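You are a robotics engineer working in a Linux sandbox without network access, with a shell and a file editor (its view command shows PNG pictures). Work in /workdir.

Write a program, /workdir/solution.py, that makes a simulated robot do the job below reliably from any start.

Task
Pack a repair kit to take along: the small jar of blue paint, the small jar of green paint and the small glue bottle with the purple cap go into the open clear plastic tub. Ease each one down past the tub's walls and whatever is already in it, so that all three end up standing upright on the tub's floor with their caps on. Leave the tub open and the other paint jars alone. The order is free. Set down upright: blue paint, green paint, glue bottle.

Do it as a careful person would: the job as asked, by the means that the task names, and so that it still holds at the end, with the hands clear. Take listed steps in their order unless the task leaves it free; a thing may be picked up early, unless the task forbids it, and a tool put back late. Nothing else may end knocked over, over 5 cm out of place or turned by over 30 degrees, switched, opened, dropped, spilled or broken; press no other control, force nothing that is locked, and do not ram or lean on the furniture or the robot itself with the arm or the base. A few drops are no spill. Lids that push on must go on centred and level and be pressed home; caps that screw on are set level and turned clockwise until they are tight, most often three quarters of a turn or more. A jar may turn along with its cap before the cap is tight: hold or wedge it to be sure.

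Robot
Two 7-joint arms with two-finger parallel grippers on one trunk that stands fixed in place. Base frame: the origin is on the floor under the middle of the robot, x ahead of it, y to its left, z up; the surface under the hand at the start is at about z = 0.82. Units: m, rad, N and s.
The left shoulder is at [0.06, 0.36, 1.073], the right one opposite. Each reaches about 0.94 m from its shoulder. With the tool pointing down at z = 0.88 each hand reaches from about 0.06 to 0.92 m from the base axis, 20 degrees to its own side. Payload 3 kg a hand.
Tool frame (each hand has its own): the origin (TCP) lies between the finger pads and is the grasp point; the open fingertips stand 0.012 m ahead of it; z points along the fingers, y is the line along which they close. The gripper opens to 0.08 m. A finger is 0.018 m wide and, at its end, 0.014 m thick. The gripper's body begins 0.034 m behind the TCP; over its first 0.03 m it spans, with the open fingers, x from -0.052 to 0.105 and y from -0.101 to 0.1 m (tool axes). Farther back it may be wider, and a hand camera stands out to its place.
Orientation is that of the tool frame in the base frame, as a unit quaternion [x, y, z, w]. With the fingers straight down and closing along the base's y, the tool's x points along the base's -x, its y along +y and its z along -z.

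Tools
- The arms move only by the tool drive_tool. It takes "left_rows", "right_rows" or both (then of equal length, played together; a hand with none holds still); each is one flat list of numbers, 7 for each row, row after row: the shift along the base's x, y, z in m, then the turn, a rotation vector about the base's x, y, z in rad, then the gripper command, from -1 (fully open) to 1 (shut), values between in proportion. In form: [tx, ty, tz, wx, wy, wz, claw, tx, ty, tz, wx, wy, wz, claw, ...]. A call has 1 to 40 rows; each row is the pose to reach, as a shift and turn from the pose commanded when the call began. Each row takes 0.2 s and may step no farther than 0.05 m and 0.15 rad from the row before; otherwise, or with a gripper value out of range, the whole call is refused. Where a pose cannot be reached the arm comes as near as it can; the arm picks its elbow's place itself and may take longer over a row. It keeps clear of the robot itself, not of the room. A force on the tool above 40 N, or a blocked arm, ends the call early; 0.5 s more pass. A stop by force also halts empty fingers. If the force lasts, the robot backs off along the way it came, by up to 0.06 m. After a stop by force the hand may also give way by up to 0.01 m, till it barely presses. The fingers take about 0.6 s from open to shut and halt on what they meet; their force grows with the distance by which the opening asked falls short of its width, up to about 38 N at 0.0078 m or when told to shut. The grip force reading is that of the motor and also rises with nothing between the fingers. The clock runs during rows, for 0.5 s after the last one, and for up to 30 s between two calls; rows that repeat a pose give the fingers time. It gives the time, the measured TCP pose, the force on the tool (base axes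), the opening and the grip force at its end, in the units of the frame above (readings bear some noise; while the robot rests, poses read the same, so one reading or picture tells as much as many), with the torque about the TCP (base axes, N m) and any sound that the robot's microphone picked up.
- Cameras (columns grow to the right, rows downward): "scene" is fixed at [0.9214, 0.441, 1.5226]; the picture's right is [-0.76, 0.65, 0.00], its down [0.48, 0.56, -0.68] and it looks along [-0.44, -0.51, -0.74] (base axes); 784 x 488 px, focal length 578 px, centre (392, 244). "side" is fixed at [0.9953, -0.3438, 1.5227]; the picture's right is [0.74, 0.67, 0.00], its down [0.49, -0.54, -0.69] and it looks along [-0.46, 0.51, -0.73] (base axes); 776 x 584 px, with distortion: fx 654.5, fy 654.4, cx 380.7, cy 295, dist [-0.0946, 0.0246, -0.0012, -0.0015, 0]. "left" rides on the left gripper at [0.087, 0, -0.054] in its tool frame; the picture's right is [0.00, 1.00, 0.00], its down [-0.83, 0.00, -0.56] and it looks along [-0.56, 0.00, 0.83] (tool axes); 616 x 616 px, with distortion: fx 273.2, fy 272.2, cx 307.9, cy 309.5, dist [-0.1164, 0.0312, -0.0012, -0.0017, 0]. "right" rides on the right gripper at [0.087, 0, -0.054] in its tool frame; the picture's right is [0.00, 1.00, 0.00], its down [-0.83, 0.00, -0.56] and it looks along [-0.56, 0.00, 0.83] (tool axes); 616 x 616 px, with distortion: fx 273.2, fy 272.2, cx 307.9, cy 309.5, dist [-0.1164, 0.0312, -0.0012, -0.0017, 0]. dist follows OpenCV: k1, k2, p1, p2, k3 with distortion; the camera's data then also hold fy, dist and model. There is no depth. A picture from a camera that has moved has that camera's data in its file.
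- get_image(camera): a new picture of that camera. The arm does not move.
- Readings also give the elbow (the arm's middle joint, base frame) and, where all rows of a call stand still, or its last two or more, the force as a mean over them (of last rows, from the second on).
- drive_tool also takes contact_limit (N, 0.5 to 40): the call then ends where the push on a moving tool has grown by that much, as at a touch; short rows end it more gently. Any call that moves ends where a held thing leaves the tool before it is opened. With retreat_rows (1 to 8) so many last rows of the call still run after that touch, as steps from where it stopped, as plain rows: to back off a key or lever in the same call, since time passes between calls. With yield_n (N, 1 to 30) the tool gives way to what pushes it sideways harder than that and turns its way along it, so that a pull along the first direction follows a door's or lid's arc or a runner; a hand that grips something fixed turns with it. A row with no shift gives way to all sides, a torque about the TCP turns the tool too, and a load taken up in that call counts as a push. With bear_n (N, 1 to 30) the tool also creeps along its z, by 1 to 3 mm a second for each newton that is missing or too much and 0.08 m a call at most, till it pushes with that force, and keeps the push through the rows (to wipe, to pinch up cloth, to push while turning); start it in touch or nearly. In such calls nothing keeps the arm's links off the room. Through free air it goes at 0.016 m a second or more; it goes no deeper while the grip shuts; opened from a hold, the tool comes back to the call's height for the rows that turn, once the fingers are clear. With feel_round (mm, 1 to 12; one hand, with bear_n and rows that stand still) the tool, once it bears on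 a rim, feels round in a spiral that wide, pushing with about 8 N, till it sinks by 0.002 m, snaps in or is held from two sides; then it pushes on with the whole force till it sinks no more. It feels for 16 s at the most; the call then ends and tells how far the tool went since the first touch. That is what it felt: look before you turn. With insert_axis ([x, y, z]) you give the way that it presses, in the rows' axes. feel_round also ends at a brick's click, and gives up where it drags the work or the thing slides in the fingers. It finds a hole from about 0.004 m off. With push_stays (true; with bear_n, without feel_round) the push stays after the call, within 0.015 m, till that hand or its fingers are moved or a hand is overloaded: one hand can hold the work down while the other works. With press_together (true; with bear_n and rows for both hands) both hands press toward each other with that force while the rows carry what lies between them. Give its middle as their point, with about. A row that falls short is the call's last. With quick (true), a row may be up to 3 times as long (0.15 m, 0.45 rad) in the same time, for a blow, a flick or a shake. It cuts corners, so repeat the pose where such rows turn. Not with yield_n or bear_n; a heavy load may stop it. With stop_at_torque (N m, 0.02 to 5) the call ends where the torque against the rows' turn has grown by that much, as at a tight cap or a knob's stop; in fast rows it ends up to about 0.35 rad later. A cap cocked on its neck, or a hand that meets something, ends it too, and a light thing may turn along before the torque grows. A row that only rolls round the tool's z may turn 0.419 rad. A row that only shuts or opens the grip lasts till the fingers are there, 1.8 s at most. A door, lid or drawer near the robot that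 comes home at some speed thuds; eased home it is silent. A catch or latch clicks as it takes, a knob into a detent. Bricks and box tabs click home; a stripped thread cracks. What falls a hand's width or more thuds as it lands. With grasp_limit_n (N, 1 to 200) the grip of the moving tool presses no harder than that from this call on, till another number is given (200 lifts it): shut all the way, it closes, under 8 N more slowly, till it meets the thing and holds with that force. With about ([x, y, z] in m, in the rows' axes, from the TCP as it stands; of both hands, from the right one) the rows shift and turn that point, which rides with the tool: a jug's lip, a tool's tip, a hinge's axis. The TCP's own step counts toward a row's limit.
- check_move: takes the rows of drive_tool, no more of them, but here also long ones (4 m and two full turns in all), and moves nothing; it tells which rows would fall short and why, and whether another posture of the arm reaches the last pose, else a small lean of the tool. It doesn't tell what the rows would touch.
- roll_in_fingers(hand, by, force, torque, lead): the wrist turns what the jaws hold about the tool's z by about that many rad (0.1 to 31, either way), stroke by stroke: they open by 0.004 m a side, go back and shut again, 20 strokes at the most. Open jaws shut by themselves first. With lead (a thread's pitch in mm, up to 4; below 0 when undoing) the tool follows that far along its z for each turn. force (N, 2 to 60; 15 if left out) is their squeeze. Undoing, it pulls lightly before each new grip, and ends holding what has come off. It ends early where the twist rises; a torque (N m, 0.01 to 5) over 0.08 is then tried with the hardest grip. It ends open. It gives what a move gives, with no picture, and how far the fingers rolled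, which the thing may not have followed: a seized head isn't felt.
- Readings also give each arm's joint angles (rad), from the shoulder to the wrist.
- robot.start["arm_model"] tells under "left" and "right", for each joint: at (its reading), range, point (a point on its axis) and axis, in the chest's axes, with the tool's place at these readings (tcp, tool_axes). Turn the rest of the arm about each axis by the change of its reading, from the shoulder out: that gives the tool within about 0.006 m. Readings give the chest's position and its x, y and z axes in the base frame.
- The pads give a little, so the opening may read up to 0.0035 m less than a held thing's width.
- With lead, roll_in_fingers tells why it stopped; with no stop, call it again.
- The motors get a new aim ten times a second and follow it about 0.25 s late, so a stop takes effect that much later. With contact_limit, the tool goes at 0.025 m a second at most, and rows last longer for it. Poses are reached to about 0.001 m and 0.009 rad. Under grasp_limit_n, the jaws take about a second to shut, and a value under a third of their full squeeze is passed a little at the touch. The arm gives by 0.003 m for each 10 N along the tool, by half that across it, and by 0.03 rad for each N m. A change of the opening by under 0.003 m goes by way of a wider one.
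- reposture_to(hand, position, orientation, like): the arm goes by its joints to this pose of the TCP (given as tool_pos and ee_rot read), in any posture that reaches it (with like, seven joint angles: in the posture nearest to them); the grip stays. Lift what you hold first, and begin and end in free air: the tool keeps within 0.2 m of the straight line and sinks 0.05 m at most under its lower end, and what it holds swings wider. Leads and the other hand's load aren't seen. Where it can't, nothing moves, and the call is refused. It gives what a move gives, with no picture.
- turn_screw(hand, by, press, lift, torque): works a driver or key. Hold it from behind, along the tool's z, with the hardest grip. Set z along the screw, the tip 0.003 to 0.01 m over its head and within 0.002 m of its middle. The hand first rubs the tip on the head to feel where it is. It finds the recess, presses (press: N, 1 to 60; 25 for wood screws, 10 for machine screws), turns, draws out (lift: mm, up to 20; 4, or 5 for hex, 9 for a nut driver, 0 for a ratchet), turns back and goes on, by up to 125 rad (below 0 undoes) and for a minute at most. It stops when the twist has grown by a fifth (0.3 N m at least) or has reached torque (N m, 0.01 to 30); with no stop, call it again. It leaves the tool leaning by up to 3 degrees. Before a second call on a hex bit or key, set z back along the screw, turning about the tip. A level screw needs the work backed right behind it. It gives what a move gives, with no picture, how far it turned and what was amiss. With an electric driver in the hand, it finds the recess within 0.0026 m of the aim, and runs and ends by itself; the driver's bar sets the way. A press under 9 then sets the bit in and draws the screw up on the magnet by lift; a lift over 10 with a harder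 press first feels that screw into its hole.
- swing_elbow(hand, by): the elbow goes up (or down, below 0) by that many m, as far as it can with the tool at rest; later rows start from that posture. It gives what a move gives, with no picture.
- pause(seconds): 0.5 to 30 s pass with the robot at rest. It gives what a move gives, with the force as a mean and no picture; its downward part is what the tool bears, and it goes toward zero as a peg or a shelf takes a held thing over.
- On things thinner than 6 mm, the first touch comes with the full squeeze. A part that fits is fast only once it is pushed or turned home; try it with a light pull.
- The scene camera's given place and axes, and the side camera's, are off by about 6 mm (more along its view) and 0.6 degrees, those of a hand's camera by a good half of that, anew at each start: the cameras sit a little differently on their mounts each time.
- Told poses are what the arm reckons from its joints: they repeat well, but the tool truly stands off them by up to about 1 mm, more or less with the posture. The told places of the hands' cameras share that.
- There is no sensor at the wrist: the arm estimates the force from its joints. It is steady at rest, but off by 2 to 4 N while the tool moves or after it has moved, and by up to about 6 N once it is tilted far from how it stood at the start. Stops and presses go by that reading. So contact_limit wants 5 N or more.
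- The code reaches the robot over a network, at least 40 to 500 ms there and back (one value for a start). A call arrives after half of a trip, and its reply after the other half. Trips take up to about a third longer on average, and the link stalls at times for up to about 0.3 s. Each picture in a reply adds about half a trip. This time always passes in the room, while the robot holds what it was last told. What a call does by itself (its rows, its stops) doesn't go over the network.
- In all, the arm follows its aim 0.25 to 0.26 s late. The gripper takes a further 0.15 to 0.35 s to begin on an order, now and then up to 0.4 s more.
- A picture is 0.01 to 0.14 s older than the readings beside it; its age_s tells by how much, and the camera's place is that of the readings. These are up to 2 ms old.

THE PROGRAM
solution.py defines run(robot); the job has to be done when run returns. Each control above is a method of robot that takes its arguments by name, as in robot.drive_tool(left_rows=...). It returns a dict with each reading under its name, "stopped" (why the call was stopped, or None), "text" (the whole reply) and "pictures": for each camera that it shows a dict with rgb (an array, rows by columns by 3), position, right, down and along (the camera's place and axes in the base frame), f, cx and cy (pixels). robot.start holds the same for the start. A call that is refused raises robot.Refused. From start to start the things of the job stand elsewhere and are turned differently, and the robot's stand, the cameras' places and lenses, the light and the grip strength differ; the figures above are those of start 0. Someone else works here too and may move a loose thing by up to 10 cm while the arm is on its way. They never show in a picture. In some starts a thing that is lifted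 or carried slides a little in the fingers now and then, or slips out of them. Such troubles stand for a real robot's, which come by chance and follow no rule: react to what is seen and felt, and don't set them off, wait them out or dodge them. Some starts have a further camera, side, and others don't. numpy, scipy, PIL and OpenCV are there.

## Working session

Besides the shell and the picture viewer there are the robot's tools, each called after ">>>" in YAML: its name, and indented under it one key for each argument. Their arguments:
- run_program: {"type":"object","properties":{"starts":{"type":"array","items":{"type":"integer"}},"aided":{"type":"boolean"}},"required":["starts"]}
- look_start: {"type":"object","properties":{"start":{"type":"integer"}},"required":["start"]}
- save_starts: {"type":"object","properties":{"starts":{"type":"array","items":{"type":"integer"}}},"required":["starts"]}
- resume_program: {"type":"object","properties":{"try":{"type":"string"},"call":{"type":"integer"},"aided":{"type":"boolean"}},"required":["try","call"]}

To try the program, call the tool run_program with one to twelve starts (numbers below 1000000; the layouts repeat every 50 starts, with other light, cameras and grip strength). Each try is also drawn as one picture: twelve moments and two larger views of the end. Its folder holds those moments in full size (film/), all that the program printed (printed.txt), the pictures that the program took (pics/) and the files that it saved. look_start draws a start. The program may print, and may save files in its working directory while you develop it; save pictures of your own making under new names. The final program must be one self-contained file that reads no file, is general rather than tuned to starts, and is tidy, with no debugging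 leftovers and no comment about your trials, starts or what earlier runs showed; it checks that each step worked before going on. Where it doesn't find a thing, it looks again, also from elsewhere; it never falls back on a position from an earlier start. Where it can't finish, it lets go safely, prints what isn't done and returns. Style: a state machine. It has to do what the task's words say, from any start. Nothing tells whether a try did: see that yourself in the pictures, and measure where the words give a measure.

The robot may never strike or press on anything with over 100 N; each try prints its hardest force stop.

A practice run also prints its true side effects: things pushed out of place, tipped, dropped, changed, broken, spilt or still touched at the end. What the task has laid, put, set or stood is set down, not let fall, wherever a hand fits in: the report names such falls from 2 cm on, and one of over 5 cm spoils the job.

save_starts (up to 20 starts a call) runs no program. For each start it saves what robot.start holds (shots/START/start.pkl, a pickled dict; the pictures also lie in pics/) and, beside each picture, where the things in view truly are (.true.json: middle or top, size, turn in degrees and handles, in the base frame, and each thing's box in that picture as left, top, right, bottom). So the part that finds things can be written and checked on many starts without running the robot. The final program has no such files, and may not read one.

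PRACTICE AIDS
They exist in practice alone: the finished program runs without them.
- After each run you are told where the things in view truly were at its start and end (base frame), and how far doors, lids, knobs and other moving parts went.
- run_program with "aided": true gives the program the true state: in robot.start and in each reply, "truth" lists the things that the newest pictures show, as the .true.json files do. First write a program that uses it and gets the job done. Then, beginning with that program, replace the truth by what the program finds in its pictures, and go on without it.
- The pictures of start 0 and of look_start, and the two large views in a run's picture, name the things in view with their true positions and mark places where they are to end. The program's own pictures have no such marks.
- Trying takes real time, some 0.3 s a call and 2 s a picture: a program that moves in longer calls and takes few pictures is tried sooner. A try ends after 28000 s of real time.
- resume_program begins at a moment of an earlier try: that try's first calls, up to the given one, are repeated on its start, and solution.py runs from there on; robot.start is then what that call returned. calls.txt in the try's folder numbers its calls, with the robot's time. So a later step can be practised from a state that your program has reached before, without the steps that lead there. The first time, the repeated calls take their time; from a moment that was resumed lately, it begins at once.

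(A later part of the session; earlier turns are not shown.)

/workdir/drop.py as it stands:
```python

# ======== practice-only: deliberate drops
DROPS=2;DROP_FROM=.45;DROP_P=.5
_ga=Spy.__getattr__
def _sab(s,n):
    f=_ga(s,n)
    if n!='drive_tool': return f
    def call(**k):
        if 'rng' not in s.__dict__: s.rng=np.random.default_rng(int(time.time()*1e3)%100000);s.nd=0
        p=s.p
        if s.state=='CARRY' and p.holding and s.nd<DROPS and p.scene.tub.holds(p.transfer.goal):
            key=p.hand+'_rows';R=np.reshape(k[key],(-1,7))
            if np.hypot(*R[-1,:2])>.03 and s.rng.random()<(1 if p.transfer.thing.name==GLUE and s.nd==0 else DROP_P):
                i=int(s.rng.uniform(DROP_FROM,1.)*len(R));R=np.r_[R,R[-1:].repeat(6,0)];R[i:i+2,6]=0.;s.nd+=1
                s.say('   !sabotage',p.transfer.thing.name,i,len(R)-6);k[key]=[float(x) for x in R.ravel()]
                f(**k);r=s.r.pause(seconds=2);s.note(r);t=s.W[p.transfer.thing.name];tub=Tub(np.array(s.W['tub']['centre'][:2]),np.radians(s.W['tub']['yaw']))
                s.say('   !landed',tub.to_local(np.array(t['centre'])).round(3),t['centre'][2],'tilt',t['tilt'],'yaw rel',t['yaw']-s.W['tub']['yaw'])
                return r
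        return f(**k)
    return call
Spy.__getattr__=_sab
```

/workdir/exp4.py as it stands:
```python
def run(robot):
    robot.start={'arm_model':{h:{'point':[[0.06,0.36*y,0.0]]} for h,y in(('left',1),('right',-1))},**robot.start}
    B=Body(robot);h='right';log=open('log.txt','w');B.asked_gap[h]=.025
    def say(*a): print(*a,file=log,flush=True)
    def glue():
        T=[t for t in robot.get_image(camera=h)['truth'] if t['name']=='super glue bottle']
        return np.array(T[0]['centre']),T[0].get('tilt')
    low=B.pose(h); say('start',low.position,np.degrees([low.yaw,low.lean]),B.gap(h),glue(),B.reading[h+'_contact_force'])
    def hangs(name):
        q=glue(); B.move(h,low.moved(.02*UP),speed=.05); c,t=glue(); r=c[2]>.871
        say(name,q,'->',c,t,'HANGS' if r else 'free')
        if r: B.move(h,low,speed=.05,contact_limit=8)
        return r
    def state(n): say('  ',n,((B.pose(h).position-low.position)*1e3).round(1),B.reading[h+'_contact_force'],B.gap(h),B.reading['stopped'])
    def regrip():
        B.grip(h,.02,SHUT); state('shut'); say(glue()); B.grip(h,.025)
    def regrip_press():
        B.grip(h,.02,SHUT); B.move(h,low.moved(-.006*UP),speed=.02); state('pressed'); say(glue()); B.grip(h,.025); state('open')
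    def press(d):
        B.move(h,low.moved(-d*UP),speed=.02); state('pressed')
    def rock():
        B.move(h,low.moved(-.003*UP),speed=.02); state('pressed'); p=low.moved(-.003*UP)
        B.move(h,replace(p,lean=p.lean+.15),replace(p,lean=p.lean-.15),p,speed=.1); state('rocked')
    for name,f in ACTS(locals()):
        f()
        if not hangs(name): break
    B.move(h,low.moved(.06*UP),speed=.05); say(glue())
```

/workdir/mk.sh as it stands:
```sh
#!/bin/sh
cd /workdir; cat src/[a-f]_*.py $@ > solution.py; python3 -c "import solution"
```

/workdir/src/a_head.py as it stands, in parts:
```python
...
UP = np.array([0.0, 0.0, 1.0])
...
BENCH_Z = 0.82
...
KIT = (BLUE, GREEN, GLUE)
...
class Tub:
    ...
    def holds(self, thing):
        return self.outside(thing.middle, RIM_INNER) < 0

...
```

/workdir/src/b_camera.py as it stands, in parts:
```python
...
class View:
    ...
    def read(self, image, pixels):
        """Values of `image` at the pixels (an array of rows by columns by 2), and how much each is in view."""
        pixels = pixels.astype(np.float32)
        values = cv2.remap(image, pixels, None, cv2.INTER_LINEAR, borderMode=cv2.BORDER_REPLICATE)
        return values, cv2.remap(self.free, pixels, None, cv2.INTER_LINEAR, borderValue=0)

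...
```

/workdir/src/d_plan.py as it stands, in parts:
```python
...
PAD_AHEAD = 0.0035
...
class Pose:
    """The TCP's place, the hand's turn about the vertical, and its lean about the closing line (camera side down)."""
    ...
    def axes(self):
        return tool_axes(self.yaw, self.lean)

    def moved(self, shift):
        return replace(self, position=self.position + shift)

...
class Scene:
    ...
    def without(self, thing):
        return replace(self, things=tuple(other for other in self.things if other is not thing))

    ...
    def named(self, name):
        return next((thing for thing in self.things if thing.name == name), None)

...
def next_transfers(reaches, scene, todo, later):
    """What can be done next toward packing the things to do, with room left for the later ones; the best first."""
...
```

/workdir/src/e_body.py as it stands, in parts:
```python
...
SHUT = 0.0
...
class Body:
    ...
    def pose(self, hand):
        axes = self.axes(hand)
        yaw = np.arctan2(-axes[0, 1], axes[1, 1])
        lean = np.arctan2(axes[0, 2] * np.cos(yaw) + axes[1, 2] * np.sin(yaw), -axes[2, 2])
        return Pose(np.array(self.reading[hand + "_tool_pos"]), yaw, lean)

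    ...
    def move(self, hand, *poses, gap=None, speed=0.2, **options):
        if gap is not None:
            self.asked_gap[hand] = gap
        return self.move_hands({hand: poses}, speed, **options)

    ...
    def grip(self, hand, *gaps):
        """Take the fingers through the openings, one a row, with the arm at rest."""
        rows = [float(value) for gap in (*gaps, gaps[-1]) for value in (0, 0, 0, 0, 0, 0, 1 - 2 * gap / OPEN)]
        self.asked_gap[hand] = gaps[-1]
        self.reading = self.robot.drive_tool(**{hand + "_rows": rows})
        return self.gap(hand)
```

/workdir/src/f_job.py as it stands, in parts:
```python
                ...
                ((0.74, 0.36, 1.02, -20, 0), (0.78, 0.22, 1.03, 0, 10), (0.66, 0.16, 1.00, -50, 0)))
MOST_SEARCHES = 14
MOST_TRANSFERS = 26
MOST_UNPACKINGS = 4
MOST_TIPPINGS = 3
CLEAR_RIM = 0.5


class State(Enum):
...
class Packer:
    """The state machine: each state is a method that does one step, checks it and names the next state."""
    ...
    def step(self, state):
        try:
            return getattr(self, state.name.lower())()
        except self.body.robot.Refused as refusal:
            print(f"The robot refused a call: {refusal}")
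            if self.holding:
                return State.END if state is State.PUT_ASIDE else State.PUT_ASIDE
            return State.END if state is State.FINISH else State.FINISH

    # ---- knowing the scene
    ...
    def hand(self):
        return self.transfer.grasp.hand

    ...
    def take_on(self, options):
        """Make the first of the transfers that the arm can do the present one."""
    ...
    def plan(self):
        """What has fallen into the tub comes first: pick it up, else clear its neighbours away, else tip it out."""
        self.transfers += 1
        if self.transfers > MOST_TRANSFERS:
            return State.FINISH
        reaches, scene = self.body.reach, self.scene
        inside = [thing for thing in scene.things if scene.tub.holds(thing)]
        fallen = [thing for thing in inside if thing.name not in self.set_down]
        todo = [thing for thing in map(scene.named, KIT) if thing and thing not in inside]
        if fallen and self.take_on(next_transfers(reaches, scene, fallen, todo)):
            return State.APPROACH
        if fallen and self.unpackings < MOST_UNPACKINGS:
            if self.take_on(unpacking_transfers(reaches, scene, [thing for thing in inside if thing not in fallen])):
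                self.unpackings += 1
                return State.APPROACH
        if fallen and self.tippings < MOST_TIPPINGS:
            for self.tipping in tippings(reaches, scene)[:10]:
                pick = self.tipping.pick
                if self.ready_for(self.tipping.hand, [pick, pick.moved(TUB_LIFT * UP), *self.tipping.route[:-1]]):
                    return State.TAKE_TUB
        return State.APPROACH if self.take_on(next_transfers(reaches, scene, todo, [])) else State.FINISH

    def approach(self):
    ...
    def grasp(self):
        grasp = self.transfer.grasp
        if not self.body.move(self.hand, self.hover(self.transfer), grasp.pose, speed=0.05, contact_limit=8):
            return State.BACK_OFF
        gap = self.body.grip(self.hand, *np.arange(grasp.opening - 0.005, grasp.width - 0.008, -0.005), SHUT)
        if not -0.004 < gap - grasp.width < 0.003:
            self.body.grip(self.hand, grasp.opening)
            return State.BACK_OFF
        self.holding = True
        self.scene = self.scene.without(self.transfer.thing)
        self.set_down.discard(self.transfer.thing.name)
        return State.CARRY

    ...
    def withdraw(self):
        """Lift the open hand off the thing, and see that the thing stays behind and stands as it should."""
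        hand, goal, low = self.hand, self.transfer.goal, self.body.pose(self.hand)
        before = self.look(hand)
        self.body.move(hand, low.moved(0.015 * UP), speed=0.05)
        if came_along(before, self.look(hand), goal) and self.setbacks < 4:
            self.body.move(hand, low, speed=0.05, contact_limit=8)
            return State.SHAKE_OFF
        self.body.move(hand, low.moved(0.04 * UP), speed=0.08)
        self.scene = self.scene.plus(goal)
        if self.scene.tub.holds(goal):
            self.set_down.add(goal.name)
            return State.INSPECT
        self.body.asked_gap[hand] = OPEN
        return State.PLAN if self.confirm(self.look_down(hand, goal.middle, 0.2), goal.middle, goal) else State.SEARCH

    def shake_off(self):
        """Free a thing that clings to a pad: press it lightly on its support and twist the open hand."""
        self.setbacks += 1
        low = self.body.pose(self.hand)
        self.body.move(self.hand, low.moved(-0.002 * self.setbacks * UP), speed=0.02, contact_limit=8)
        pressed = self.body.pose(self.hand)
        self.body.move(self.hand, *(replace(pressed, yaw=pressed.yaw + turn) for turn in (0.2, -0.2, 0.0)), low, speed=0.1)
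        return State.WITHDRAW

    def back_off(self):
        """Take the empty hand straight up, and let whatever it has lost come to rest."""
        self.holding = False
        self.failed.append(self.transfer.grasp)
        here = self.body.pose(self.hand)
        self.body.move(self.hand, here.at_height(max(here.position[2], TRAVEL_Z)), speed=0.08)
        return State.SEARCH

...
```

```bash
cd /workdir && python3 - <<'E'
s=open('exp4.py').read()
s=s.replace("    for name,f in ACTS","""    def peel(d=.006):
        p=low.moved(-.003*UP); B.move(h,p,speed=.02); state('pressed'); y=low.axes[:,1]*d
        B.move(h,p.moved(y),p.moved(-y),p,speed=.03); state('peeled')
    for name,f in ACTS""")
open('exp4.py','w').write(s)
E
cat > /tmp/acts.py <<'E'
def ACTS(L): return [('rock',L['rock']),('rock',L['rock']),('peel',L['peel']),('press8',lambda:L['press'](.008)),('press12',lambda:L['press'](.012))]
E
./mk.sh exp4.py /tmp/acts.py
```

```text
(no output)
```

>>> resume_program:
  try: "024_start50"
  call: 65
  aided: true

```text
start 50: the program ran to its end; ended at 118 s after 8 calls; force stops 0; side effects: none; picture: runs/027_start50/film.png
truly, at the start (base frame, m): slate blue paint pot middle [0.7, 0.25, 0.845], turned -90.0 degrees; carry box top [0.668, 0.1, 0.824], turned -78.0 degrees; moss green paint pot middle [0.7, -0.13, 0.845], turned -90.0 degrees; super glue bottle middle [0.66, -0.23, 0.862], turned -90.0 degrees; super glue cap middle [0.66, -0.23, 0.892], turned -90.0 degrees; moss green pot lid middle [0.7, -0.13, 0.868], turned -90.0 degrees; slate blue pot lid middle [0.7, 0.25, 0.868], turned -90.0 degrees; yellow ochre pot lid middle [0.66, 0.35, 0.868], turned -90.0 degrees; yellow ochre paint pot middle [0.66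, 0.35, 0.845], turned -90.0 degrees; storage tub middle [0.668, 0.1, 0.85], turned -78.0 degrees; pigment dish middle [0.85, -0.24, 0.826], turned -90.0 degrees; lid middle [0.68, -0.5, 0.833], turned -90.0 degrees; brown paint dish middle [0.94, -0.24, 0.826], turned -90.0 degrees
truly, at the end (base frame, m): slate blue paint pot middle [0.66, 0.141, 0.849], turned -130.0 degrees; carry box top [0.668, 0.1, 0.824], turned -78.0 degrees; moss green paint pot middle [0.668, 0.1, 0.849], turned -50.0 degrees; super glue bottle middle [0.673, 0.06, 0.866], turned -41.0 degrees; super glue cap middle [0.673, 0.06, 0.896], turned -41.0 degrees; moss green pot lid middle [0.668, 0.1, 0.872], turned -50.0 degrees; slate blue pot lid middle [0.66, 0.141, 0.872], turned -130.0 degrees; storage tub middle [0.668, 0.1, 0.85], turned -78.0 degrees; glued barrier post middle [0.93, 0.041, 0.832], turned -100.0 degrees; glued barrier rail middle [0.94, 0.109, 0.836], turned -106.0 degrees; yellow ochre pot lid middle [0.66, 0.35, 0.868], turned -90.0 degrees; yellow ochre paint pot middle [0.66, 0.35, 0.845], turned -90.0 degrees; cutting mat middle [0.965, 0.05, 0.821], turned -90.0 degrees; glued barrier post middle [0.966, 0.175, 0.832], turned -106.0 degrees; pigment dish middle [0.85, -0.24, 0.826], turned -90.0 degrees; barrier rail middle [1.022, 0.125, 0.825], turned -89.0 degrees
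```

```bash
cd /workdir && cat runs/027_start50/log.txt
```

```text
start [0.6739 0.0584 0.9036] [6.18489685e+01 5.88789897e-02] 0.0244 (array([0.675, 0.059, 0.867]), 3) [-1.0, -1.2, 0.3]
   pressed [ 0.4  0.1 -0.3] [-0.8, -0.9, 4.0] 0.0244 None
   rocked [-0.5 -0.2 -6. ] [-0.4, -0.5, 0.6] 0.0244 None
rock (array([0.673, 0.06 , 0.866]), 0) -> [0.673 0.06  0.866] 0 free
(array([0.673, 0.06 , 0.866]), 0)
```

```bash
cd /workdir
python3 - <<'E'
s=open('src/f_job.py').read()
a=s.index("    def shake_off(self):"); b=s.index("    def back_off(self):")
s=s[:a]+'''    def shake_off(self):
        """Free a thing that clings to a pad: press it on its support, harder each time; rock and twist the open hand."""
        self.setbacks += 1
        low = self.body.pose(self.hand)
        pressed, most = low.moved(-(0.004 + 0.002 * self.setbacks) * UP), max(abs(low.lean), ROCKING)
        rocked = [replace(pressed, lean=np.clip(low.lean + turn, -most, most)) for turn in (ROCKING, -ROCKING)]
        twisted = [replace(pressed, yaw=low.yaw + turn) for turn in (ROCKING, -ROCKING)]
        self.body.move(self.hand, pressed, *rocked, pressed, *twisted, pressed, low, speed=0.1)
        self.body.move(self.hand, low, speed=0.05)
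        return State.WITHDRAW

'''+s[b:]
s=s.replace("CLEAR_RIM = 0.5\n","MOST_SHAKES = 6\nCLEAR_RIM = 0.5\nROCKING = 0.15\n").replace("goal) and self.setbacks < 4:","goal) and self.setbacks < MOST_SHAKES:")
open('src/f_job.py','w').write(s)
E
sed -n '/def move_hands/,/^$/p' src/e_body.py
```

```text
    def move_hands(self, routes, speed=0.2, **options):
        """Drive each hand through its poses; True if nothing stopped the move and all hands got there."""
        paths = {hand: self.path(hand, poses, speed) for hand, poses in routes.items()}
        length = max(map(len, paths.values()))
        paths = {hand: path + path[-1:] * (length - len(path)) for hand, path in paths.items()}
        for part in np.array_split(np.arange(length), -(-length // 22)):
            rows = {hand + "_rows": self.rows(hand, [path[k] for k in part]) for hand, path in paths.items()}
            self.reading = self.robot.drive_tool(**rows, **options)
            if self.reading["stopped"]:
                return False
        return all(np.linalg.norm(self.pose(hand).position - poses[-1].position) < 0.004 for hand, poses in routes.items())
```

```bash
cd /workdir && python3 - <<'E'
s=open('src/f_job.py').read()
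s=s.replace("""        self.body.move(self.hand, pressed, *rocked, pressed, *twisted, pressed, low, speed=0.1)
        self.body.move(self.hand, low, speed=0.05)
""","""        for swings in (rocked, twisted):
            self.body.move(self.hand, pressed, *swings, pressed, low, speed=0.1)
""")
open('src/f_job.py','w').write(s)
E
cat > exp5.py <<'E'
def run(robot):
    from types import SimpleNamespace as NS
    P=Packer(robot);B=P.body;h='right';log=open('log.txt','w');rng=np.random.default_rng(int(abs(B.pose('left').position[1])*1e5))
    def say(*a): print(*a,file=log,flush=True)
    def glue():
        T=[t for t in B.reading['truth'] if t['name']=='super glue bottle']
        if not T: T=[t for t in robot.get_image(camera='scene')['truth'] if t['name']=='super glue bottle']
        return np.array(T[0]['centre']),T[0].get('tilt')
    P.transfer=NS(grasp=NS(hand=h))
    p,_=glue(); yaw=0.
    B.move(h,Pose(np.r_[p[:2],.96],yaw,0.),gap=.04); robot.get_image(camera=h)
    def at(z,w=0.): return Pose(np.r_[p[:2],z],yaw+w,0.)
    def hangs(z):
        q=glue()[0]; B.move(h,at(z+.015),speed=.05); c,t=glue(); r=c[2]-q[2]>.004
        if r: B.move(h,at(z),speed=.05,contact_limit=8)
        return r
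    for rep in range(60):
        hh=rng.uniform(.0755,.0767); yaw=rng.uniform(-.6,.6); p,tilt=glue()
        if tilt>20: say('fell');break
        z=BENCH_Z+hh+PAD_AHEAD
        B.move(h,at(z),gap=.035,speed=.08); g=B.grip(h,.03,.025,.02,.015,SHUT)
        B.move(h,at(z+.01),at(z),speed=.05); p,_=glue()
        B.grip(h,.025); r=hangs(z); P.setbacks=0
        say(round(hh,4),round(yaw,2),'gap',g,'HANGS' if r else '')
        while r and P.setbacks<6:
            P.shake_off(); g0=glue(); r=hangs(z); say('    shake',P.setbacks,'HANGS' if r else 'free',p,g0,glue(),B.reading['stopped'])
E
./mk.sh exp5.py
```

```text
(no output)
```

>>> run_program:
  starts: [0,2,50]
  aided: true

```text
start 0: the program ran to its end; ended at 667 s after 326 calls; force stops 0; side effects: none; picture: runs/028_start0/film.png
truly, at the start (base frame, m): slate blue paint pot middle [0.7, 0.25, 0.845], turned -90.0 degrees; carry box top [0.668, 0.1, 0.824], turned -78.0 degrees; moss green paint pot middle [0.7, -0.13, 0.845], turned -90.0 degrees; super glue bottle middle [0.66, -0.23, 0.862], turned -90.0 degrees; super glue cap middle [0.66, -0.23, 0.892], turned -90.0 degrees; moss green pot lid middle [0.7, -0.13, 0.868], turned -90.0 degrees; yellow ochre pot lid middle [0.66, 0.35, 0.868], turned -90.0 degrees; slate blue pot lid middle [0.7, 0.25, 0.868], turned -90.0 degrees; yellow ochre paint pot middle [0.66, 0.35, 0.845], turned -90.0 degrees; storage tub middle [0.668, 0.1, 0.85], turned -78.0 degrees; pigment dish middle [0.85, -0.24, 0.826], turned -90.0 degrees; lid middle [0.68, -0.5, 0.833], turned -90.0 degrees; primer spray button middle [0.88, -0.535, 0.972], slid to -0.0 (shut 0.0, open 0.003); scouring sponge middle [0.88, -0.43, 0.836]; brown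 paint dish middle [0.94, -0.24, 0.826], turned -90.0 degrees; red paint brush middle [0.93, -0.31, 0.825], turned 0.0 degrees
truly, at the end (base frame, m): slate blue paint pot middle [0.7, 0.25, 0.845], turned -90.0 degrees; carry box top [0.668, 0.1, 0.824], turned -78.0 degrees; moss green paint pot middle [0.7, -0.13, 0.845], turned -90.0 degrees; super glue bottle middle [0.679, -0.26, 0.862], turned -112.0 degrees; super glue cap middle [0.679, -0.26, 0.892], turned -112.0 degrees; moss green pot lid middle [0.7, -0.13, 0.868], turned -90.0 degrees; pigment dish middle [0.85, -0.24, 0.826], turned -90.0 degrees; lid middle [0.68, -0.5, 0.833], turned -90.0 degrees; scouring sponge middle [0.88, -0.43, 0.836]; brown paint dish middle [0.94, -0.24, 0.826], turned -90.0 degrees; red paint brush middle [0.93, -0.31, 0.825], turned 0.0 degrees; black pigment brush middle [0.93, -0.345, 0.825], turned 0.0 degrees; yellow ochre pot lid middle [0.66, 0.35, 0.868], turned -90.0 degrees; slate blue pot lid middle [0.7, 0.25, 0.868], turned -90.0 degrees; yellow ochre paint pot middle [0.66, 0.35, 0.845], turned -90.0 degrees; storage tub middle [0.668, 0.1, 0.85], turned -78.0 degrees
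truly, parts that move: primer spray button slides from 0 (shut) to 3 (open) mm: -0 at the start, -0 to -0 on the way, -0 at the end

start 2: the program ran to its end; ended at 617 s after 314 calls; force stops 0; side effects: none; picture: runs/028_start2/film.png
truly, at the start (base frame, m): slate blue paint pot middle [0.7, 0.25, 0.845], turned -90.0 degrees; carry box top [0.7, 0.11, 0.824], turned 63.0 degrees; moss green paint pot middle [0.7, -0.13, 0.845], turned -90.0 degrees; super glue bottle middle [0.66, -0.23, 0.862], turned -90.0 degrees; super glue cap middle [0.66, -0.23, 0.892], turned -90.0 degrees; slate blue pot lid middle [0.7, 0.25, 0.868], turned -90.0 degrees; yellow ochre pot lid middle [0.66, 0.35, 0.868], turned -90.0 degrees; yellow ochre paint pot middle [0.66, 0.35, 0.845], turned -90.0 degrees; storage tub middle [0.7, 0.11, 0.85], turned 63.0 degrees; moss green pot lid middle [0.7, -0.13, 0.868], turned -90.0 degrees; lid middle [0.68, -0.5, 0.833], turned -90.0 degrees; pigment dish middle [0.85, -0.24, 0.826], turned -90.0 degrees; primer spray button middle [0.88, -0.535, 0.972], slid to -0.0 (shut 0.0, open 0.003); scouring sponge middle [0.88, -0.43, 0.836]; pencil middle [0.94, 0.315, 0.824], turned 2.0 degrees; glued barrier rail middle [0.94, 0.109, 0.836], turned -106.0 degrees
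truly, at the end (base frame, m): slate blue paint pot middle [0.7, 0.25, 0.845], turned -90.0 degrees; carry box top [0.7, 0.11, 0.824], turned 63.0 degrees; moss green paint pot middle [0.7, -0.13, 0.845], turned -90.0 degrees; super glue bottle middle [0.673, -0.245, 0.862], turned -90.0 degrees; super glue cap middle [0.673, -0.245, 0.892], turned -90.0 degrees; moss green pot lid middle [0.7, -0.13, 0.868], turned -90.0 degrees; pigment dish middle [0.85, -0.24, 0.826], turned -90.0 degrees; slate blue pot lid middle [0.7, 0.25, 0.868], turned -90.0 degrees; lid middle [0.68, -0.5, 0.833], turned -90.0 degrees; yellow ochre pot lid middle [0.66, 0.35, 0.868], turned -90.0 degrees; brown paint dish middle [0.94, -0.24, 0.826], turned -90.0 degrees; scouring sponge middle [0.88, -0.43, 0.836]; red paint brush middle [0.93, -0.31, 0.825], turned 0.0 degrees; black pigment brush middle [0.93, -0.345, 0.825], turned 0.0 degrees; yellow ochre paint pot middle [0.66, 0.35, 0.845], turned -90.0 degrees; storage tub middle [0.7, 0.11, 0.85], turned 63.0 degrees
truly, parts that move: primer spray button slides from 0 (shut) to 3 (open) mm: -0 at the start, -0 to -0 on the way, -0 at the end

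start 50: the program ran to its end; ended at 575 s after 310 calls; force stops 0; side effects: none; picture: runs/028_start50/film.png
truly, at the start (base frame, m): slate blue paint pot middle [0.7, 0.25, 0.845], turned -90.0 degrees; carry box top [0.668, 0.1, 0.824], turned -78.0 degrees; moss green paint pot middle [0.7, -0.13, 0.845], turned -90.0 degrees; super glue bottle middle [0.66, -0.23, 0.862], turned -90.0 degrees; super glue cap middle [0.66, -0.23, 0.892], turned -90.0 degrees; moss green pot lid middle [0.7, -0.13, 0.868], turned -90.0 degrees; slate blue pot lid middle [0.7, 0.25, 0.868], turned -90.0 degrees; yellow ochre pot lid middle [0.66, 0.35, 0.868], turned -90.0 degrees; yellow ochre paint pot middle [0.66, 0.35, 0.845], turned -90.0 degrees; storage tub middle [0.668, 0.1, 0.85], turned -78.0 degrees; pigment dish middle [0.85, -0.24, 0.826], turned -90.0 degrees; lid middle [0.68, -0.5, 0.833], turned -90.0 degrees; brown paint dish middle [0.94, -0.24, 0.826], turned -90.0 degrees
truly, at the end (base frame, m): slate blue paint pot middle [0.7, 0.25, 0.845], turned -90.0 degrees; carry box top [0.668, 0.1, 0.824], turned -78.0 degrees; moss green paint pot middle [0.7, -0.13, 0.845], turned -90.0 degrees; super glue bottle middle [0.661, -0.258, 0.862], turned -93.0 degrees; super glue cap middle [0.661, -0.258, 0.892], turned -93.0 degrees; moss green pot lid middle [0.7, -0.13, 0.868], turned -90.0 degrees; pigment dish middle [0.85, -0.24, 0.826], turned -90.0 degrees; lid middle [0.68, -0.5, 0.833], turned -90.0 degrees; scouring sponge middle [0.88, -0.43, 0.836]; brown paint dish middle [0.94, -0.24, 0.826], turned -90.0 degrees; red paint brush middle [0.93, -0.31, 0.825], turned 0.0 degrees; slate blue pot lid middle [0.7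, 0.25, 0.868], turned -90.0 degrees; black pigment brush middle [0.93, -0.345, 0.825], turned 0.0 degrees; yellow ochre pot lid middle [0.66, 0.35, 0.868], turned -90.0 degrees; yellow ochre paint pot middle [0.66, 0.35, 0.845], turned -90.0 degrees; storage tub middle [0.668, 0.1, 0.85], turned -78.0 degrees
```

```bash
cd /workdir; for d in runs/028*; do echo $d $(grep -c gap $d/log.txt); grep -E "HANGS|shake|fell" $d/log.txt | sed 's/array//g'; done
```

```text
runs/028_start0 60
0.0766 -0.05 gap 0.0196 HANGS
    shake 1 free [ 0.661 -0.23   0.863] (([ 0.661, -0.231,  0.862]), 0) (([ 0.661, -0.231,  0.862]), 0) None
0.0758 -0.57 gap 0.0196 HANGS
    shake 1 free [ 0.661 -0.23   0.862] (([ 0.66 , -0.231,  0.862]), 0) (([ 0.66 , -0.232,  0.862]), 0) None
0.0758 0.57 gap 0.0196 HANGS
    shake 1 free [ 0.663 -0.237  0.863] (([ 0.663, -0.24 ,  0.863]), 1) (([ 0.663, -0.24 ,  0.863]), 1) None
0.0763 0.53 gap 0.0196 HANGS
    shake 1 free [ 0.662 -0.241  0.863] (([ 0.664, -0.243,  0.863]), 0) (([ 0.664, -0.243,  0.863]), 1) None
0.0761 0.54 gap 0.0196 HANGS
    shake 1 free [ 0.659 -0.25   0.863] (([ 0.658, -0.248,  0.863]), 0) (([ 0.658, -0.248,  0.863]), 1) None
0.076 0.1 gap 0.0198 HANGS
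    shake 1 free [ 0.677 -0.258  0.863] (([ 0.677, -0.261,  0.863]), 1) (([ 0.677, -0.261,  0.863]), 1) None
runs/028_start2 60
0.076 0.06 gap 0.0198 HANGS
    shake 1 free [ 0.665 -0.237  0.862] (([ 0.666, -0.238,  0.862]), 0) (([ 0.666, -0.238,  0.862]), 0) None
0.0764 0.36 gap 0.0198 HANGS
    shake 1 free [ 0.675 -0.25   0.863] (([ 0.675, -0.253,  0.863]), 1) (([ 0.675, -0.253,  0.863]), 1) None
0.0764 -0.3 gap 0.0198 HANGS
    shake 1 free [ 0.675 -0.25   0.863] (([ 0.675, -0.251,  0.862]), 0) (([ 0.675, -0.251,  0.862]), 0) None
runs/028_start50 60
0.0757 -0.31 gap 0.0198 HANGS
    shake 1 free [ 0.663 -0.223  0.863] (([ 0.663, -0.225,  0.862]), 0) (([ 0.663, -0.225,  0.862]), 0) None
0.0757 -0.02 gap 0.0198 HANGS
    shake 1 free [ 0.664 -0.231  0.862] (([ 0.665, -0.231,  0.862]), 0) (([ 0.665, -0.231,  0.862]), 0) None
```

View /workdir/runs/024_start59/film.png

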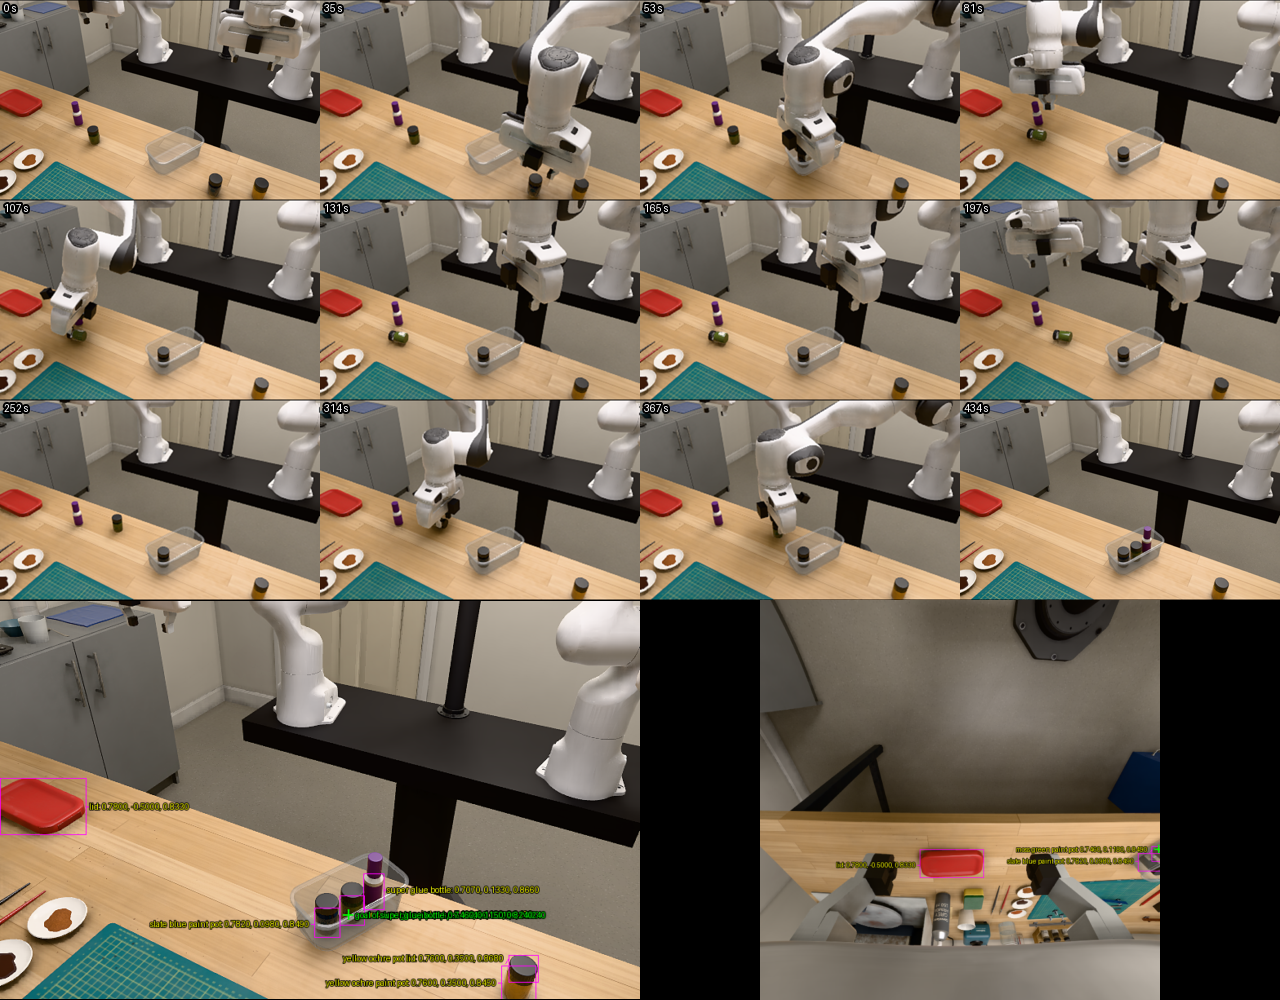

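```bash
cd /workdir; python3 - <<'E'
import cv2,numpy as np,json,glob
d='runs/024_start59/pics/'
F=[f for f in sorted(glob.glob(d+'*.png')) if int(f.split('/')[-1][:3])>18]
print(len(F))
ims=[]
for f in F[:64]:
    im=cv2.resize(cv2.imread(f)[20:500,68:548],(200,200),interpolation=cv2.INTER_AREA)
    cv2.putText(im,f.split('/')[-1][:5],(5,20),0,.6,(0,0,255),2)
    ims.append(im)
while len(ims)%8: ims.append(ims[0]*0)
cv2.imwrite('/tmp/a.png',np.vstack([np.hstack(ims[k:k+8]) for k in range(0,len(ims),8)]))
E
```

```text
61
```

View /tmp/a.png

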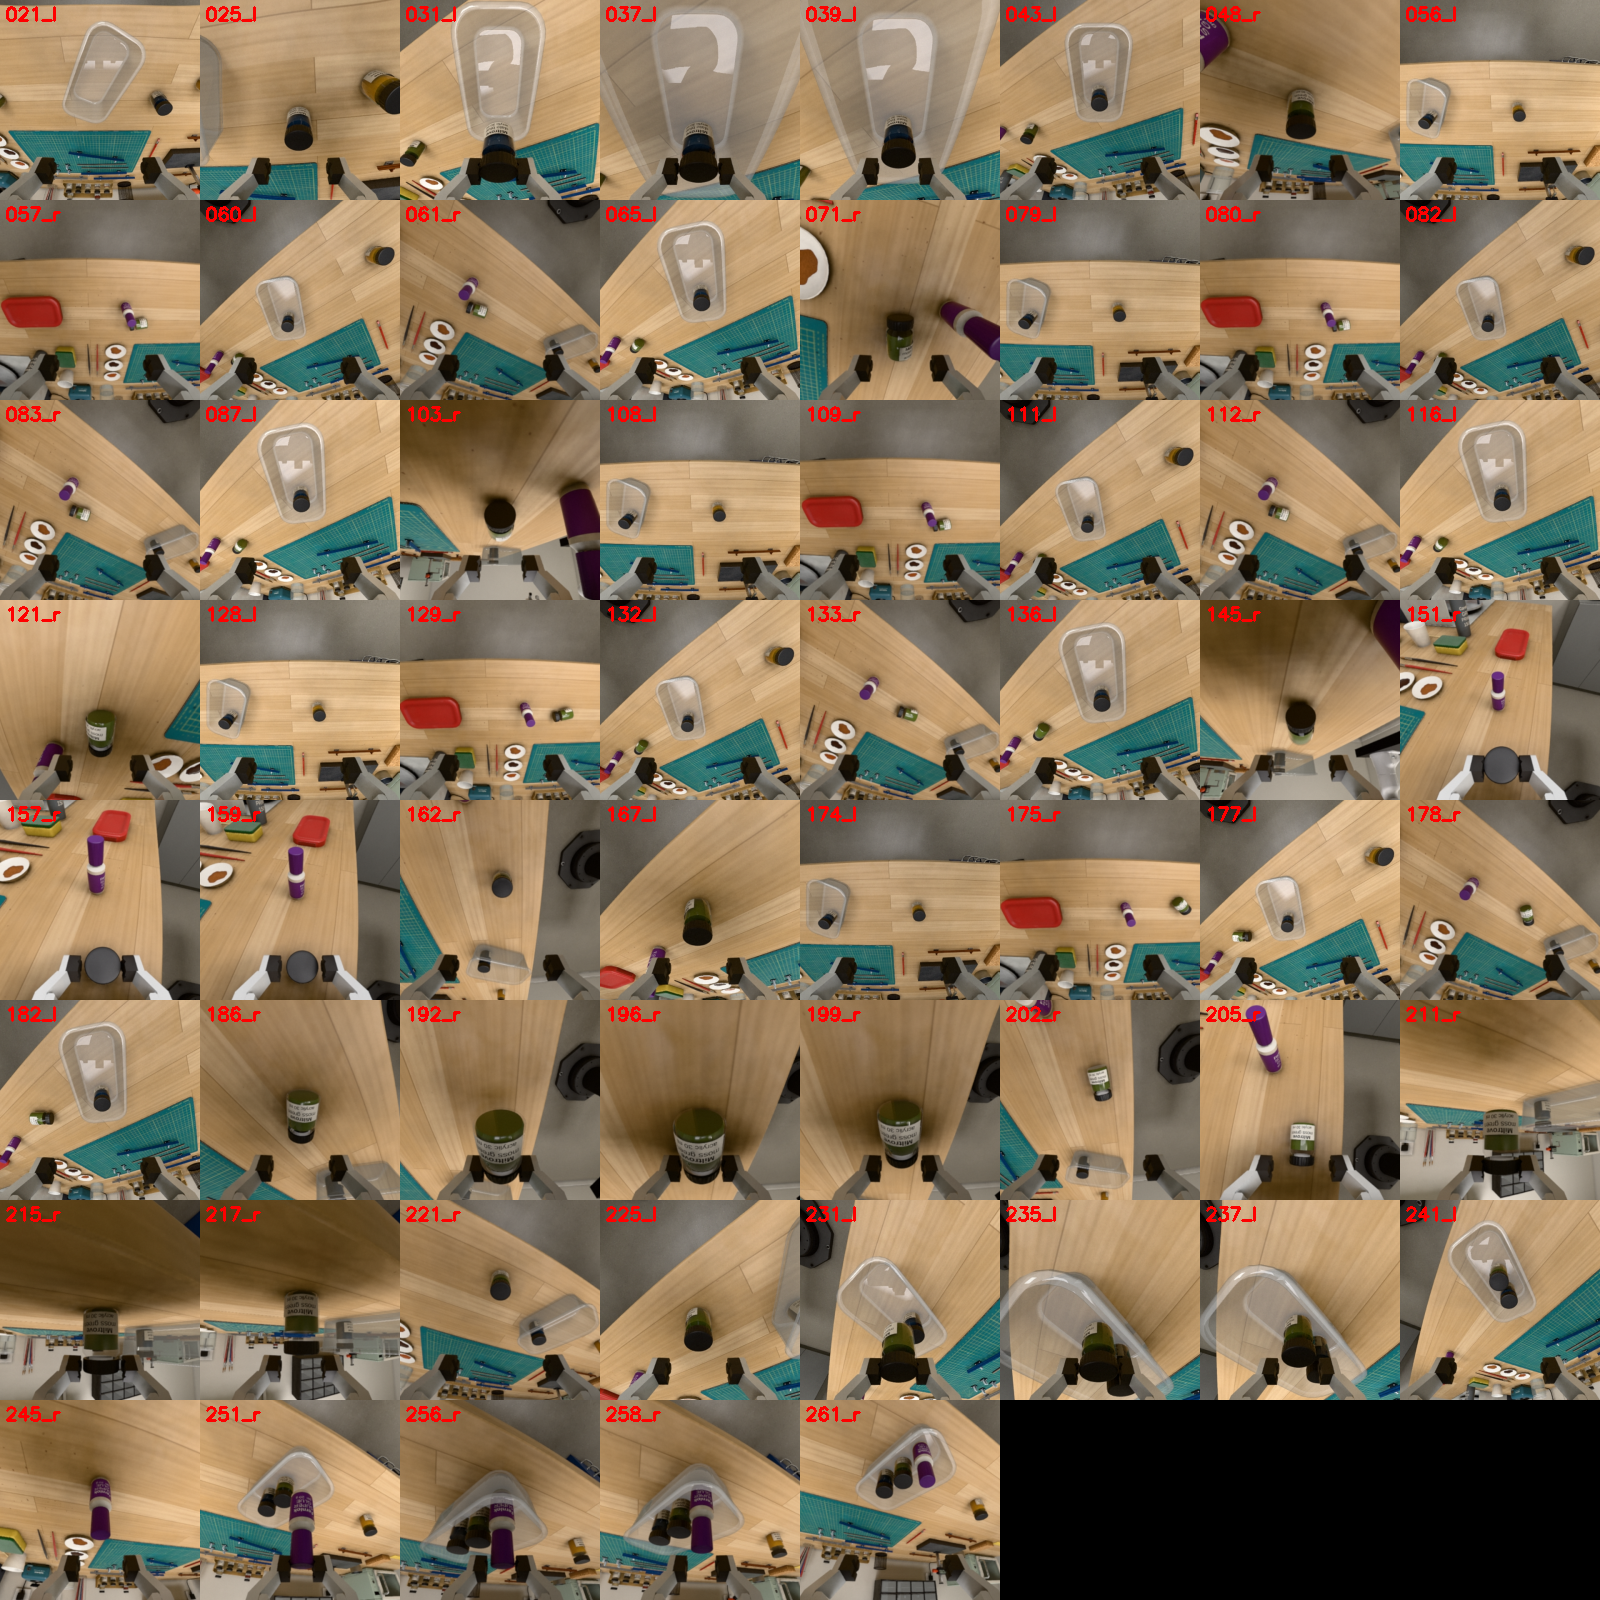

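```bash
cd /workdir && for d in runs/01[0-6]_start* runs/02[23]*; do [ -f $d/log.txt ] || continue; awk -v d=$(basename $d) '/PLAN > APPROACH/{n++; p=$7" "$9" "$11" "$13" "$14; s=0} /!sabotage/{s=1} /!slid/{ if(!s){ $1="";print d,p,"|",$0}}' $d/log.txt; done | sed 's/  */ /g; s/paint //; s/bottle //; s/!slid//' | cut -c1-170; for k in blue green glue; do echo $k $(cat runs/01[0-6]_start*/log.txt | grep -A3 "PLAN > APPROACH.* $k" | grep -c "GRASP > CARRY"); done
```

```text
011_start2 green right h0.048 pick[383. 0.] |  green [-1. 2. 24.] was [ 0. 0. 26.] tilt 0 gap 0.0369 tcp [0.6799, 0.0734, 0.8726] t 85.6
011_start9 blue left h0.048 pick[353. 0.] |  blue [-47. 125. 120.] was [-0. 0. 27.] tilt 90 gap 0.0 tcp [0.7842, 0.1079, 0.9562] t 48.3
011_start9 blue left h0.048 pick[268. 0.] |  blue [-25. -3. 6.] was [-25. 1. 6.] tilt 90 gap 0.0367 tcp [0.7802, 0.2513, 0.8428] t 124.4
013_start22 blue left h0.048 pick[350. 0.] |  blue [ 87. 8. 119.] was [ 0. -0. 27.] tilt 90 gap 0.0 tcp [0.7186, 0.081, 0.9558] t 44.2
014_start2 blue left h0.048 pick[333. 0.] |  blue [ -3. -36. 114.] was [ 1. 0. 27.] tilt 90 gap 0.0 tcp [0.6998, 0.1107, 0.9553] t 44.4
014_start25 green right h0.022 pick[81. 0.] |  green [-3. -0. 12.] was [-5. -0. 8.] tilt 90 gap 0.0392 tcp [0.6424, 0.0459, 0.8489] t 122.8
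blue 54
green 64
glue 62
```

```bash
cd /workdir && for d in runs/01[0-6]_start* runs/02[23]*; do [ -f $d/log.txt ] || continue; awk -v d=$(basename $d) '/PLAN > APPROACH/{n++; p=$7" "$9" "$11" "$13" "$14; s=0; t=-1} /GRASP > CARRY/{t=$1} /!sabotage/{s=1} /CARRY > BACK_OFF|LOWER > BACK_OFF/{ if(!s) print d,p,"DROP after",$1-t} /LOWER > /{ if($10>2.9) print d,p,"SLID",$10}' $d/log.txt; done | sed 's/  */ /g' | cut -c1-170; grep -h "left the tool" runs/01[0-6]_start*/log.txt | cut -c1-140 | sed 's/the held thing.*comman//' | head -30
```

```text
010_start10 green left h0.048 pick[320. 18.] DROP after 2.6
010_start5 green right h0.048 pick[379. 0.] DROP after 2.1
011_start1 glue right h0.066 pick[374. 10.] SLID 21.6
011_start3 green right h0.048 pick[378. 0.] DROP after 2.4
011_start3 green right h0.048 pick[-69. -40.] SLID 3.1
011_start9 blue left h0.048 pick[353. 0.] DROP after 4.7
011_start9 glue right h0.066 pick[374. 18.] SLID 24.9
013_start16 green right h0.048 pick[24. 0.] DROP after 2.6
013_start16 green right h0.048 pick[ 89. SLID 3.0
013_start16 green left h0.048 pick[323. 0.] DROP after 2.2
013_start18 blue left h0.048 pick[350. 0.] DROP after 2.4
013_start21 glue right h0.066 pick[373. 0.] SLID 9.4
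013_start22 blue left h0.048 pick[350. 0.] DROP after 4.6
014_start16 blue left h0.048 pick[354. 0.] DROP after 2.3
014_start16 blue left h0.048 pick[ 83. DROP after 2.8
014_start16 green left h0.048 pick[324. 0.] DROP after 2.5
014_start2 blue left h0.048 pick[333. 0.] DROP after 4.8
014_start25 green right h0.048 pick[381. 0.] DROP after 2.9
014_start25 green right h0.022 pick[81. 0.] SLID 6.5
014_start25 glue right h0.066 pick[370. 0.] DROP after 2.5
014_start27 green right h0.048 pick[21. 10.] SLID 81.1
014_start29 green right h0.048 pick[316. 10.] DROP after 2
014_start29 glue right h0.066 pick[375. 25.] SLID 25.9
016_start2 glue left h0.066 pick[382. -10.] DROP after 2.5
016_start2 glue left h0.066 pick[393. 0.] SLID 10.6
016_start2 glue left h0.066 pick[ 90. DROP after 3.3
016_start2 glue left h0.066 pick[362. 0.] DROP after 2.1
016_start2 glue left h0.066 pick[352. 0.] SLID 10.5
022_start12 blue left h0.048 pick[325. 0.] DROP after 2.3
73.1    stop stopped in row 8 (left hand):  [0.7509, -0.1301, 0.9557] [0.0, 0.0, -0.4] 0.0
71.9    stop stopped in row 5 (right hand): the held thing left the tool; the comma [0.7496, -0.129, 0.9146] [-0.3, -1.2, 0.2] 0.0
68.7    stop stopped in row 8 (right hand): the held thing left the tool; the comma [0.7509, -0.0802, 0.9563] [-0.7, -0.1, -0.3] 0.0
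46.0    stop stopped in row 8 (left hand):  [0.7842, 0.1079, 0.9562] [0.4, -0.1, 1.4] 0.0
100.2    stop stopped in row 8 (right hand): the held thing left the tool; the comma [0.7004, -0.0793, 0.9564] [-0.8, -0.4, -0.7] 0.0
297.6    stop stopped in row 8 (left hand):  [0.5941, -0.1489, 0.9469] [-1.3, 1.0, -0.5] 0.0
47.0    stop stopped in row 8 (left hand):  [0.8004, 0.2493, 0.9542] [0.1, 0.9, -0.7] 0.0
41.8    stop stopped in row 8 (left hand):  [0.7186, 0.081, 0.9558] [1.0, -1.0, 0.1] 0.0
40.7    stop stopped in row 8 (left hand):  [0.7011, 0.2996, 0.9523] [-1.8, -0.6, 0.2] 0.0
105.6    stop stopped in row 8 (left hand):  [0.7244, 0.3163, 0.9283] [-1.0, 1.7, -1.1] 0.0
263.3    stop stopped in row 8 (left hand):  [0.6893, 0.0754, 0.9562] [-0.9, 0.3, -1.1] 0.0
41.9    stop stopped in row 7 (left hand):  [0.6998, 0.1107, 0.9553] [0.4, 0.3, 0.2] 0.0
77.8    stop stopped in row 8 (right hand): the held thing left the tool; the comma [0.7001, -0.1802, 0.9568] [1.3, 1.1, -0.6] 0.0
226.9    stop stopped in row 9 (right hand): the held thing left the tool; the comma [0.6612, -0.2798, 0.9892] [0.6, -0.1, 0.0] 0.0
104.9    stop stopped in row 8 (right hand): the held thing left the tool; the comma [0.7999, -0.1303, 0.9461] [-0.9, 0.6, -0.3] 0.0
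313.8    stop stopped in row 9 (left hand):  [0.7196, 0.1471, 0.9897] [1.3, 1.8, -1.0] 0.0
584.7    stop stopped in row 10 (left hand): the held thing left the tool; the comma [0.7014, 0.4655, 0.9639] [-0.4, 0.8, -1.1] 0.0
713.2    stop stopped in row 8 (left hand):  [0.7308, 0.4207, 0.9698] [0.7, -0.1, -1.3] 0.0
```

```bash
cd /workdir
python3 - <<'E'
s=open('src/f_job.py').read()
s=s.replace("MOST_SEARCHES = 14\nMOST_TRANSFERS = 26","MOST_SEARCHES = 30\nMOST_TRANSFERS = 40")
s=s.replace("""        inside = [thing for thing in scene.things if scene.tub.holds(thing)]
        fallen =""","""        missing = [name for name in KIT if scene.named(name) is None]
        inside = [thing for thing in scene.things if scene.tub.holds(thing) and (missing or thing.name in KIT)]
        fallen =""")
s=s.replace("""        return State.APPROACH if self.take_on(next_transfers(reaches, scene, todo, [])) else State.FINISH
""","""        if self.take_on(next_transfers(reaches, scene, todo, [])):
            return State.APPROACH
        if self.failed and (todo or fallen):
            self.failed.clear()
            return State.SEARCH
        return State.SEARCH if missing and not self.misses else State.FINISH
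""")
s=s.replace("""        self.holding = True
        self.scene = self.scene.without(self.transfer.thing)""","""        self.holding, self.misses = True, 0
        self.scene = self.scene.without(self.transfer.thing)""")
s=s.replace("""            if self.holding:
                return State.END if state is State.PUT_ASIDE else State.PUT_ASIDE
            return State.END if state is State.FINISH else State.FINISH
""","""            if state is State.TIP_OUT:
                return State.RETURN_TUB
            if self.holding and state is not State.PUT_ASIDE:
                return State.PUT_ASIDE
            return State.END if state is State.FINISH else State.FINISH
""")
open('src/f_job.py','w').write(s)
E
./mk.sh harness.py drop.py
```

```text
(no output)
```

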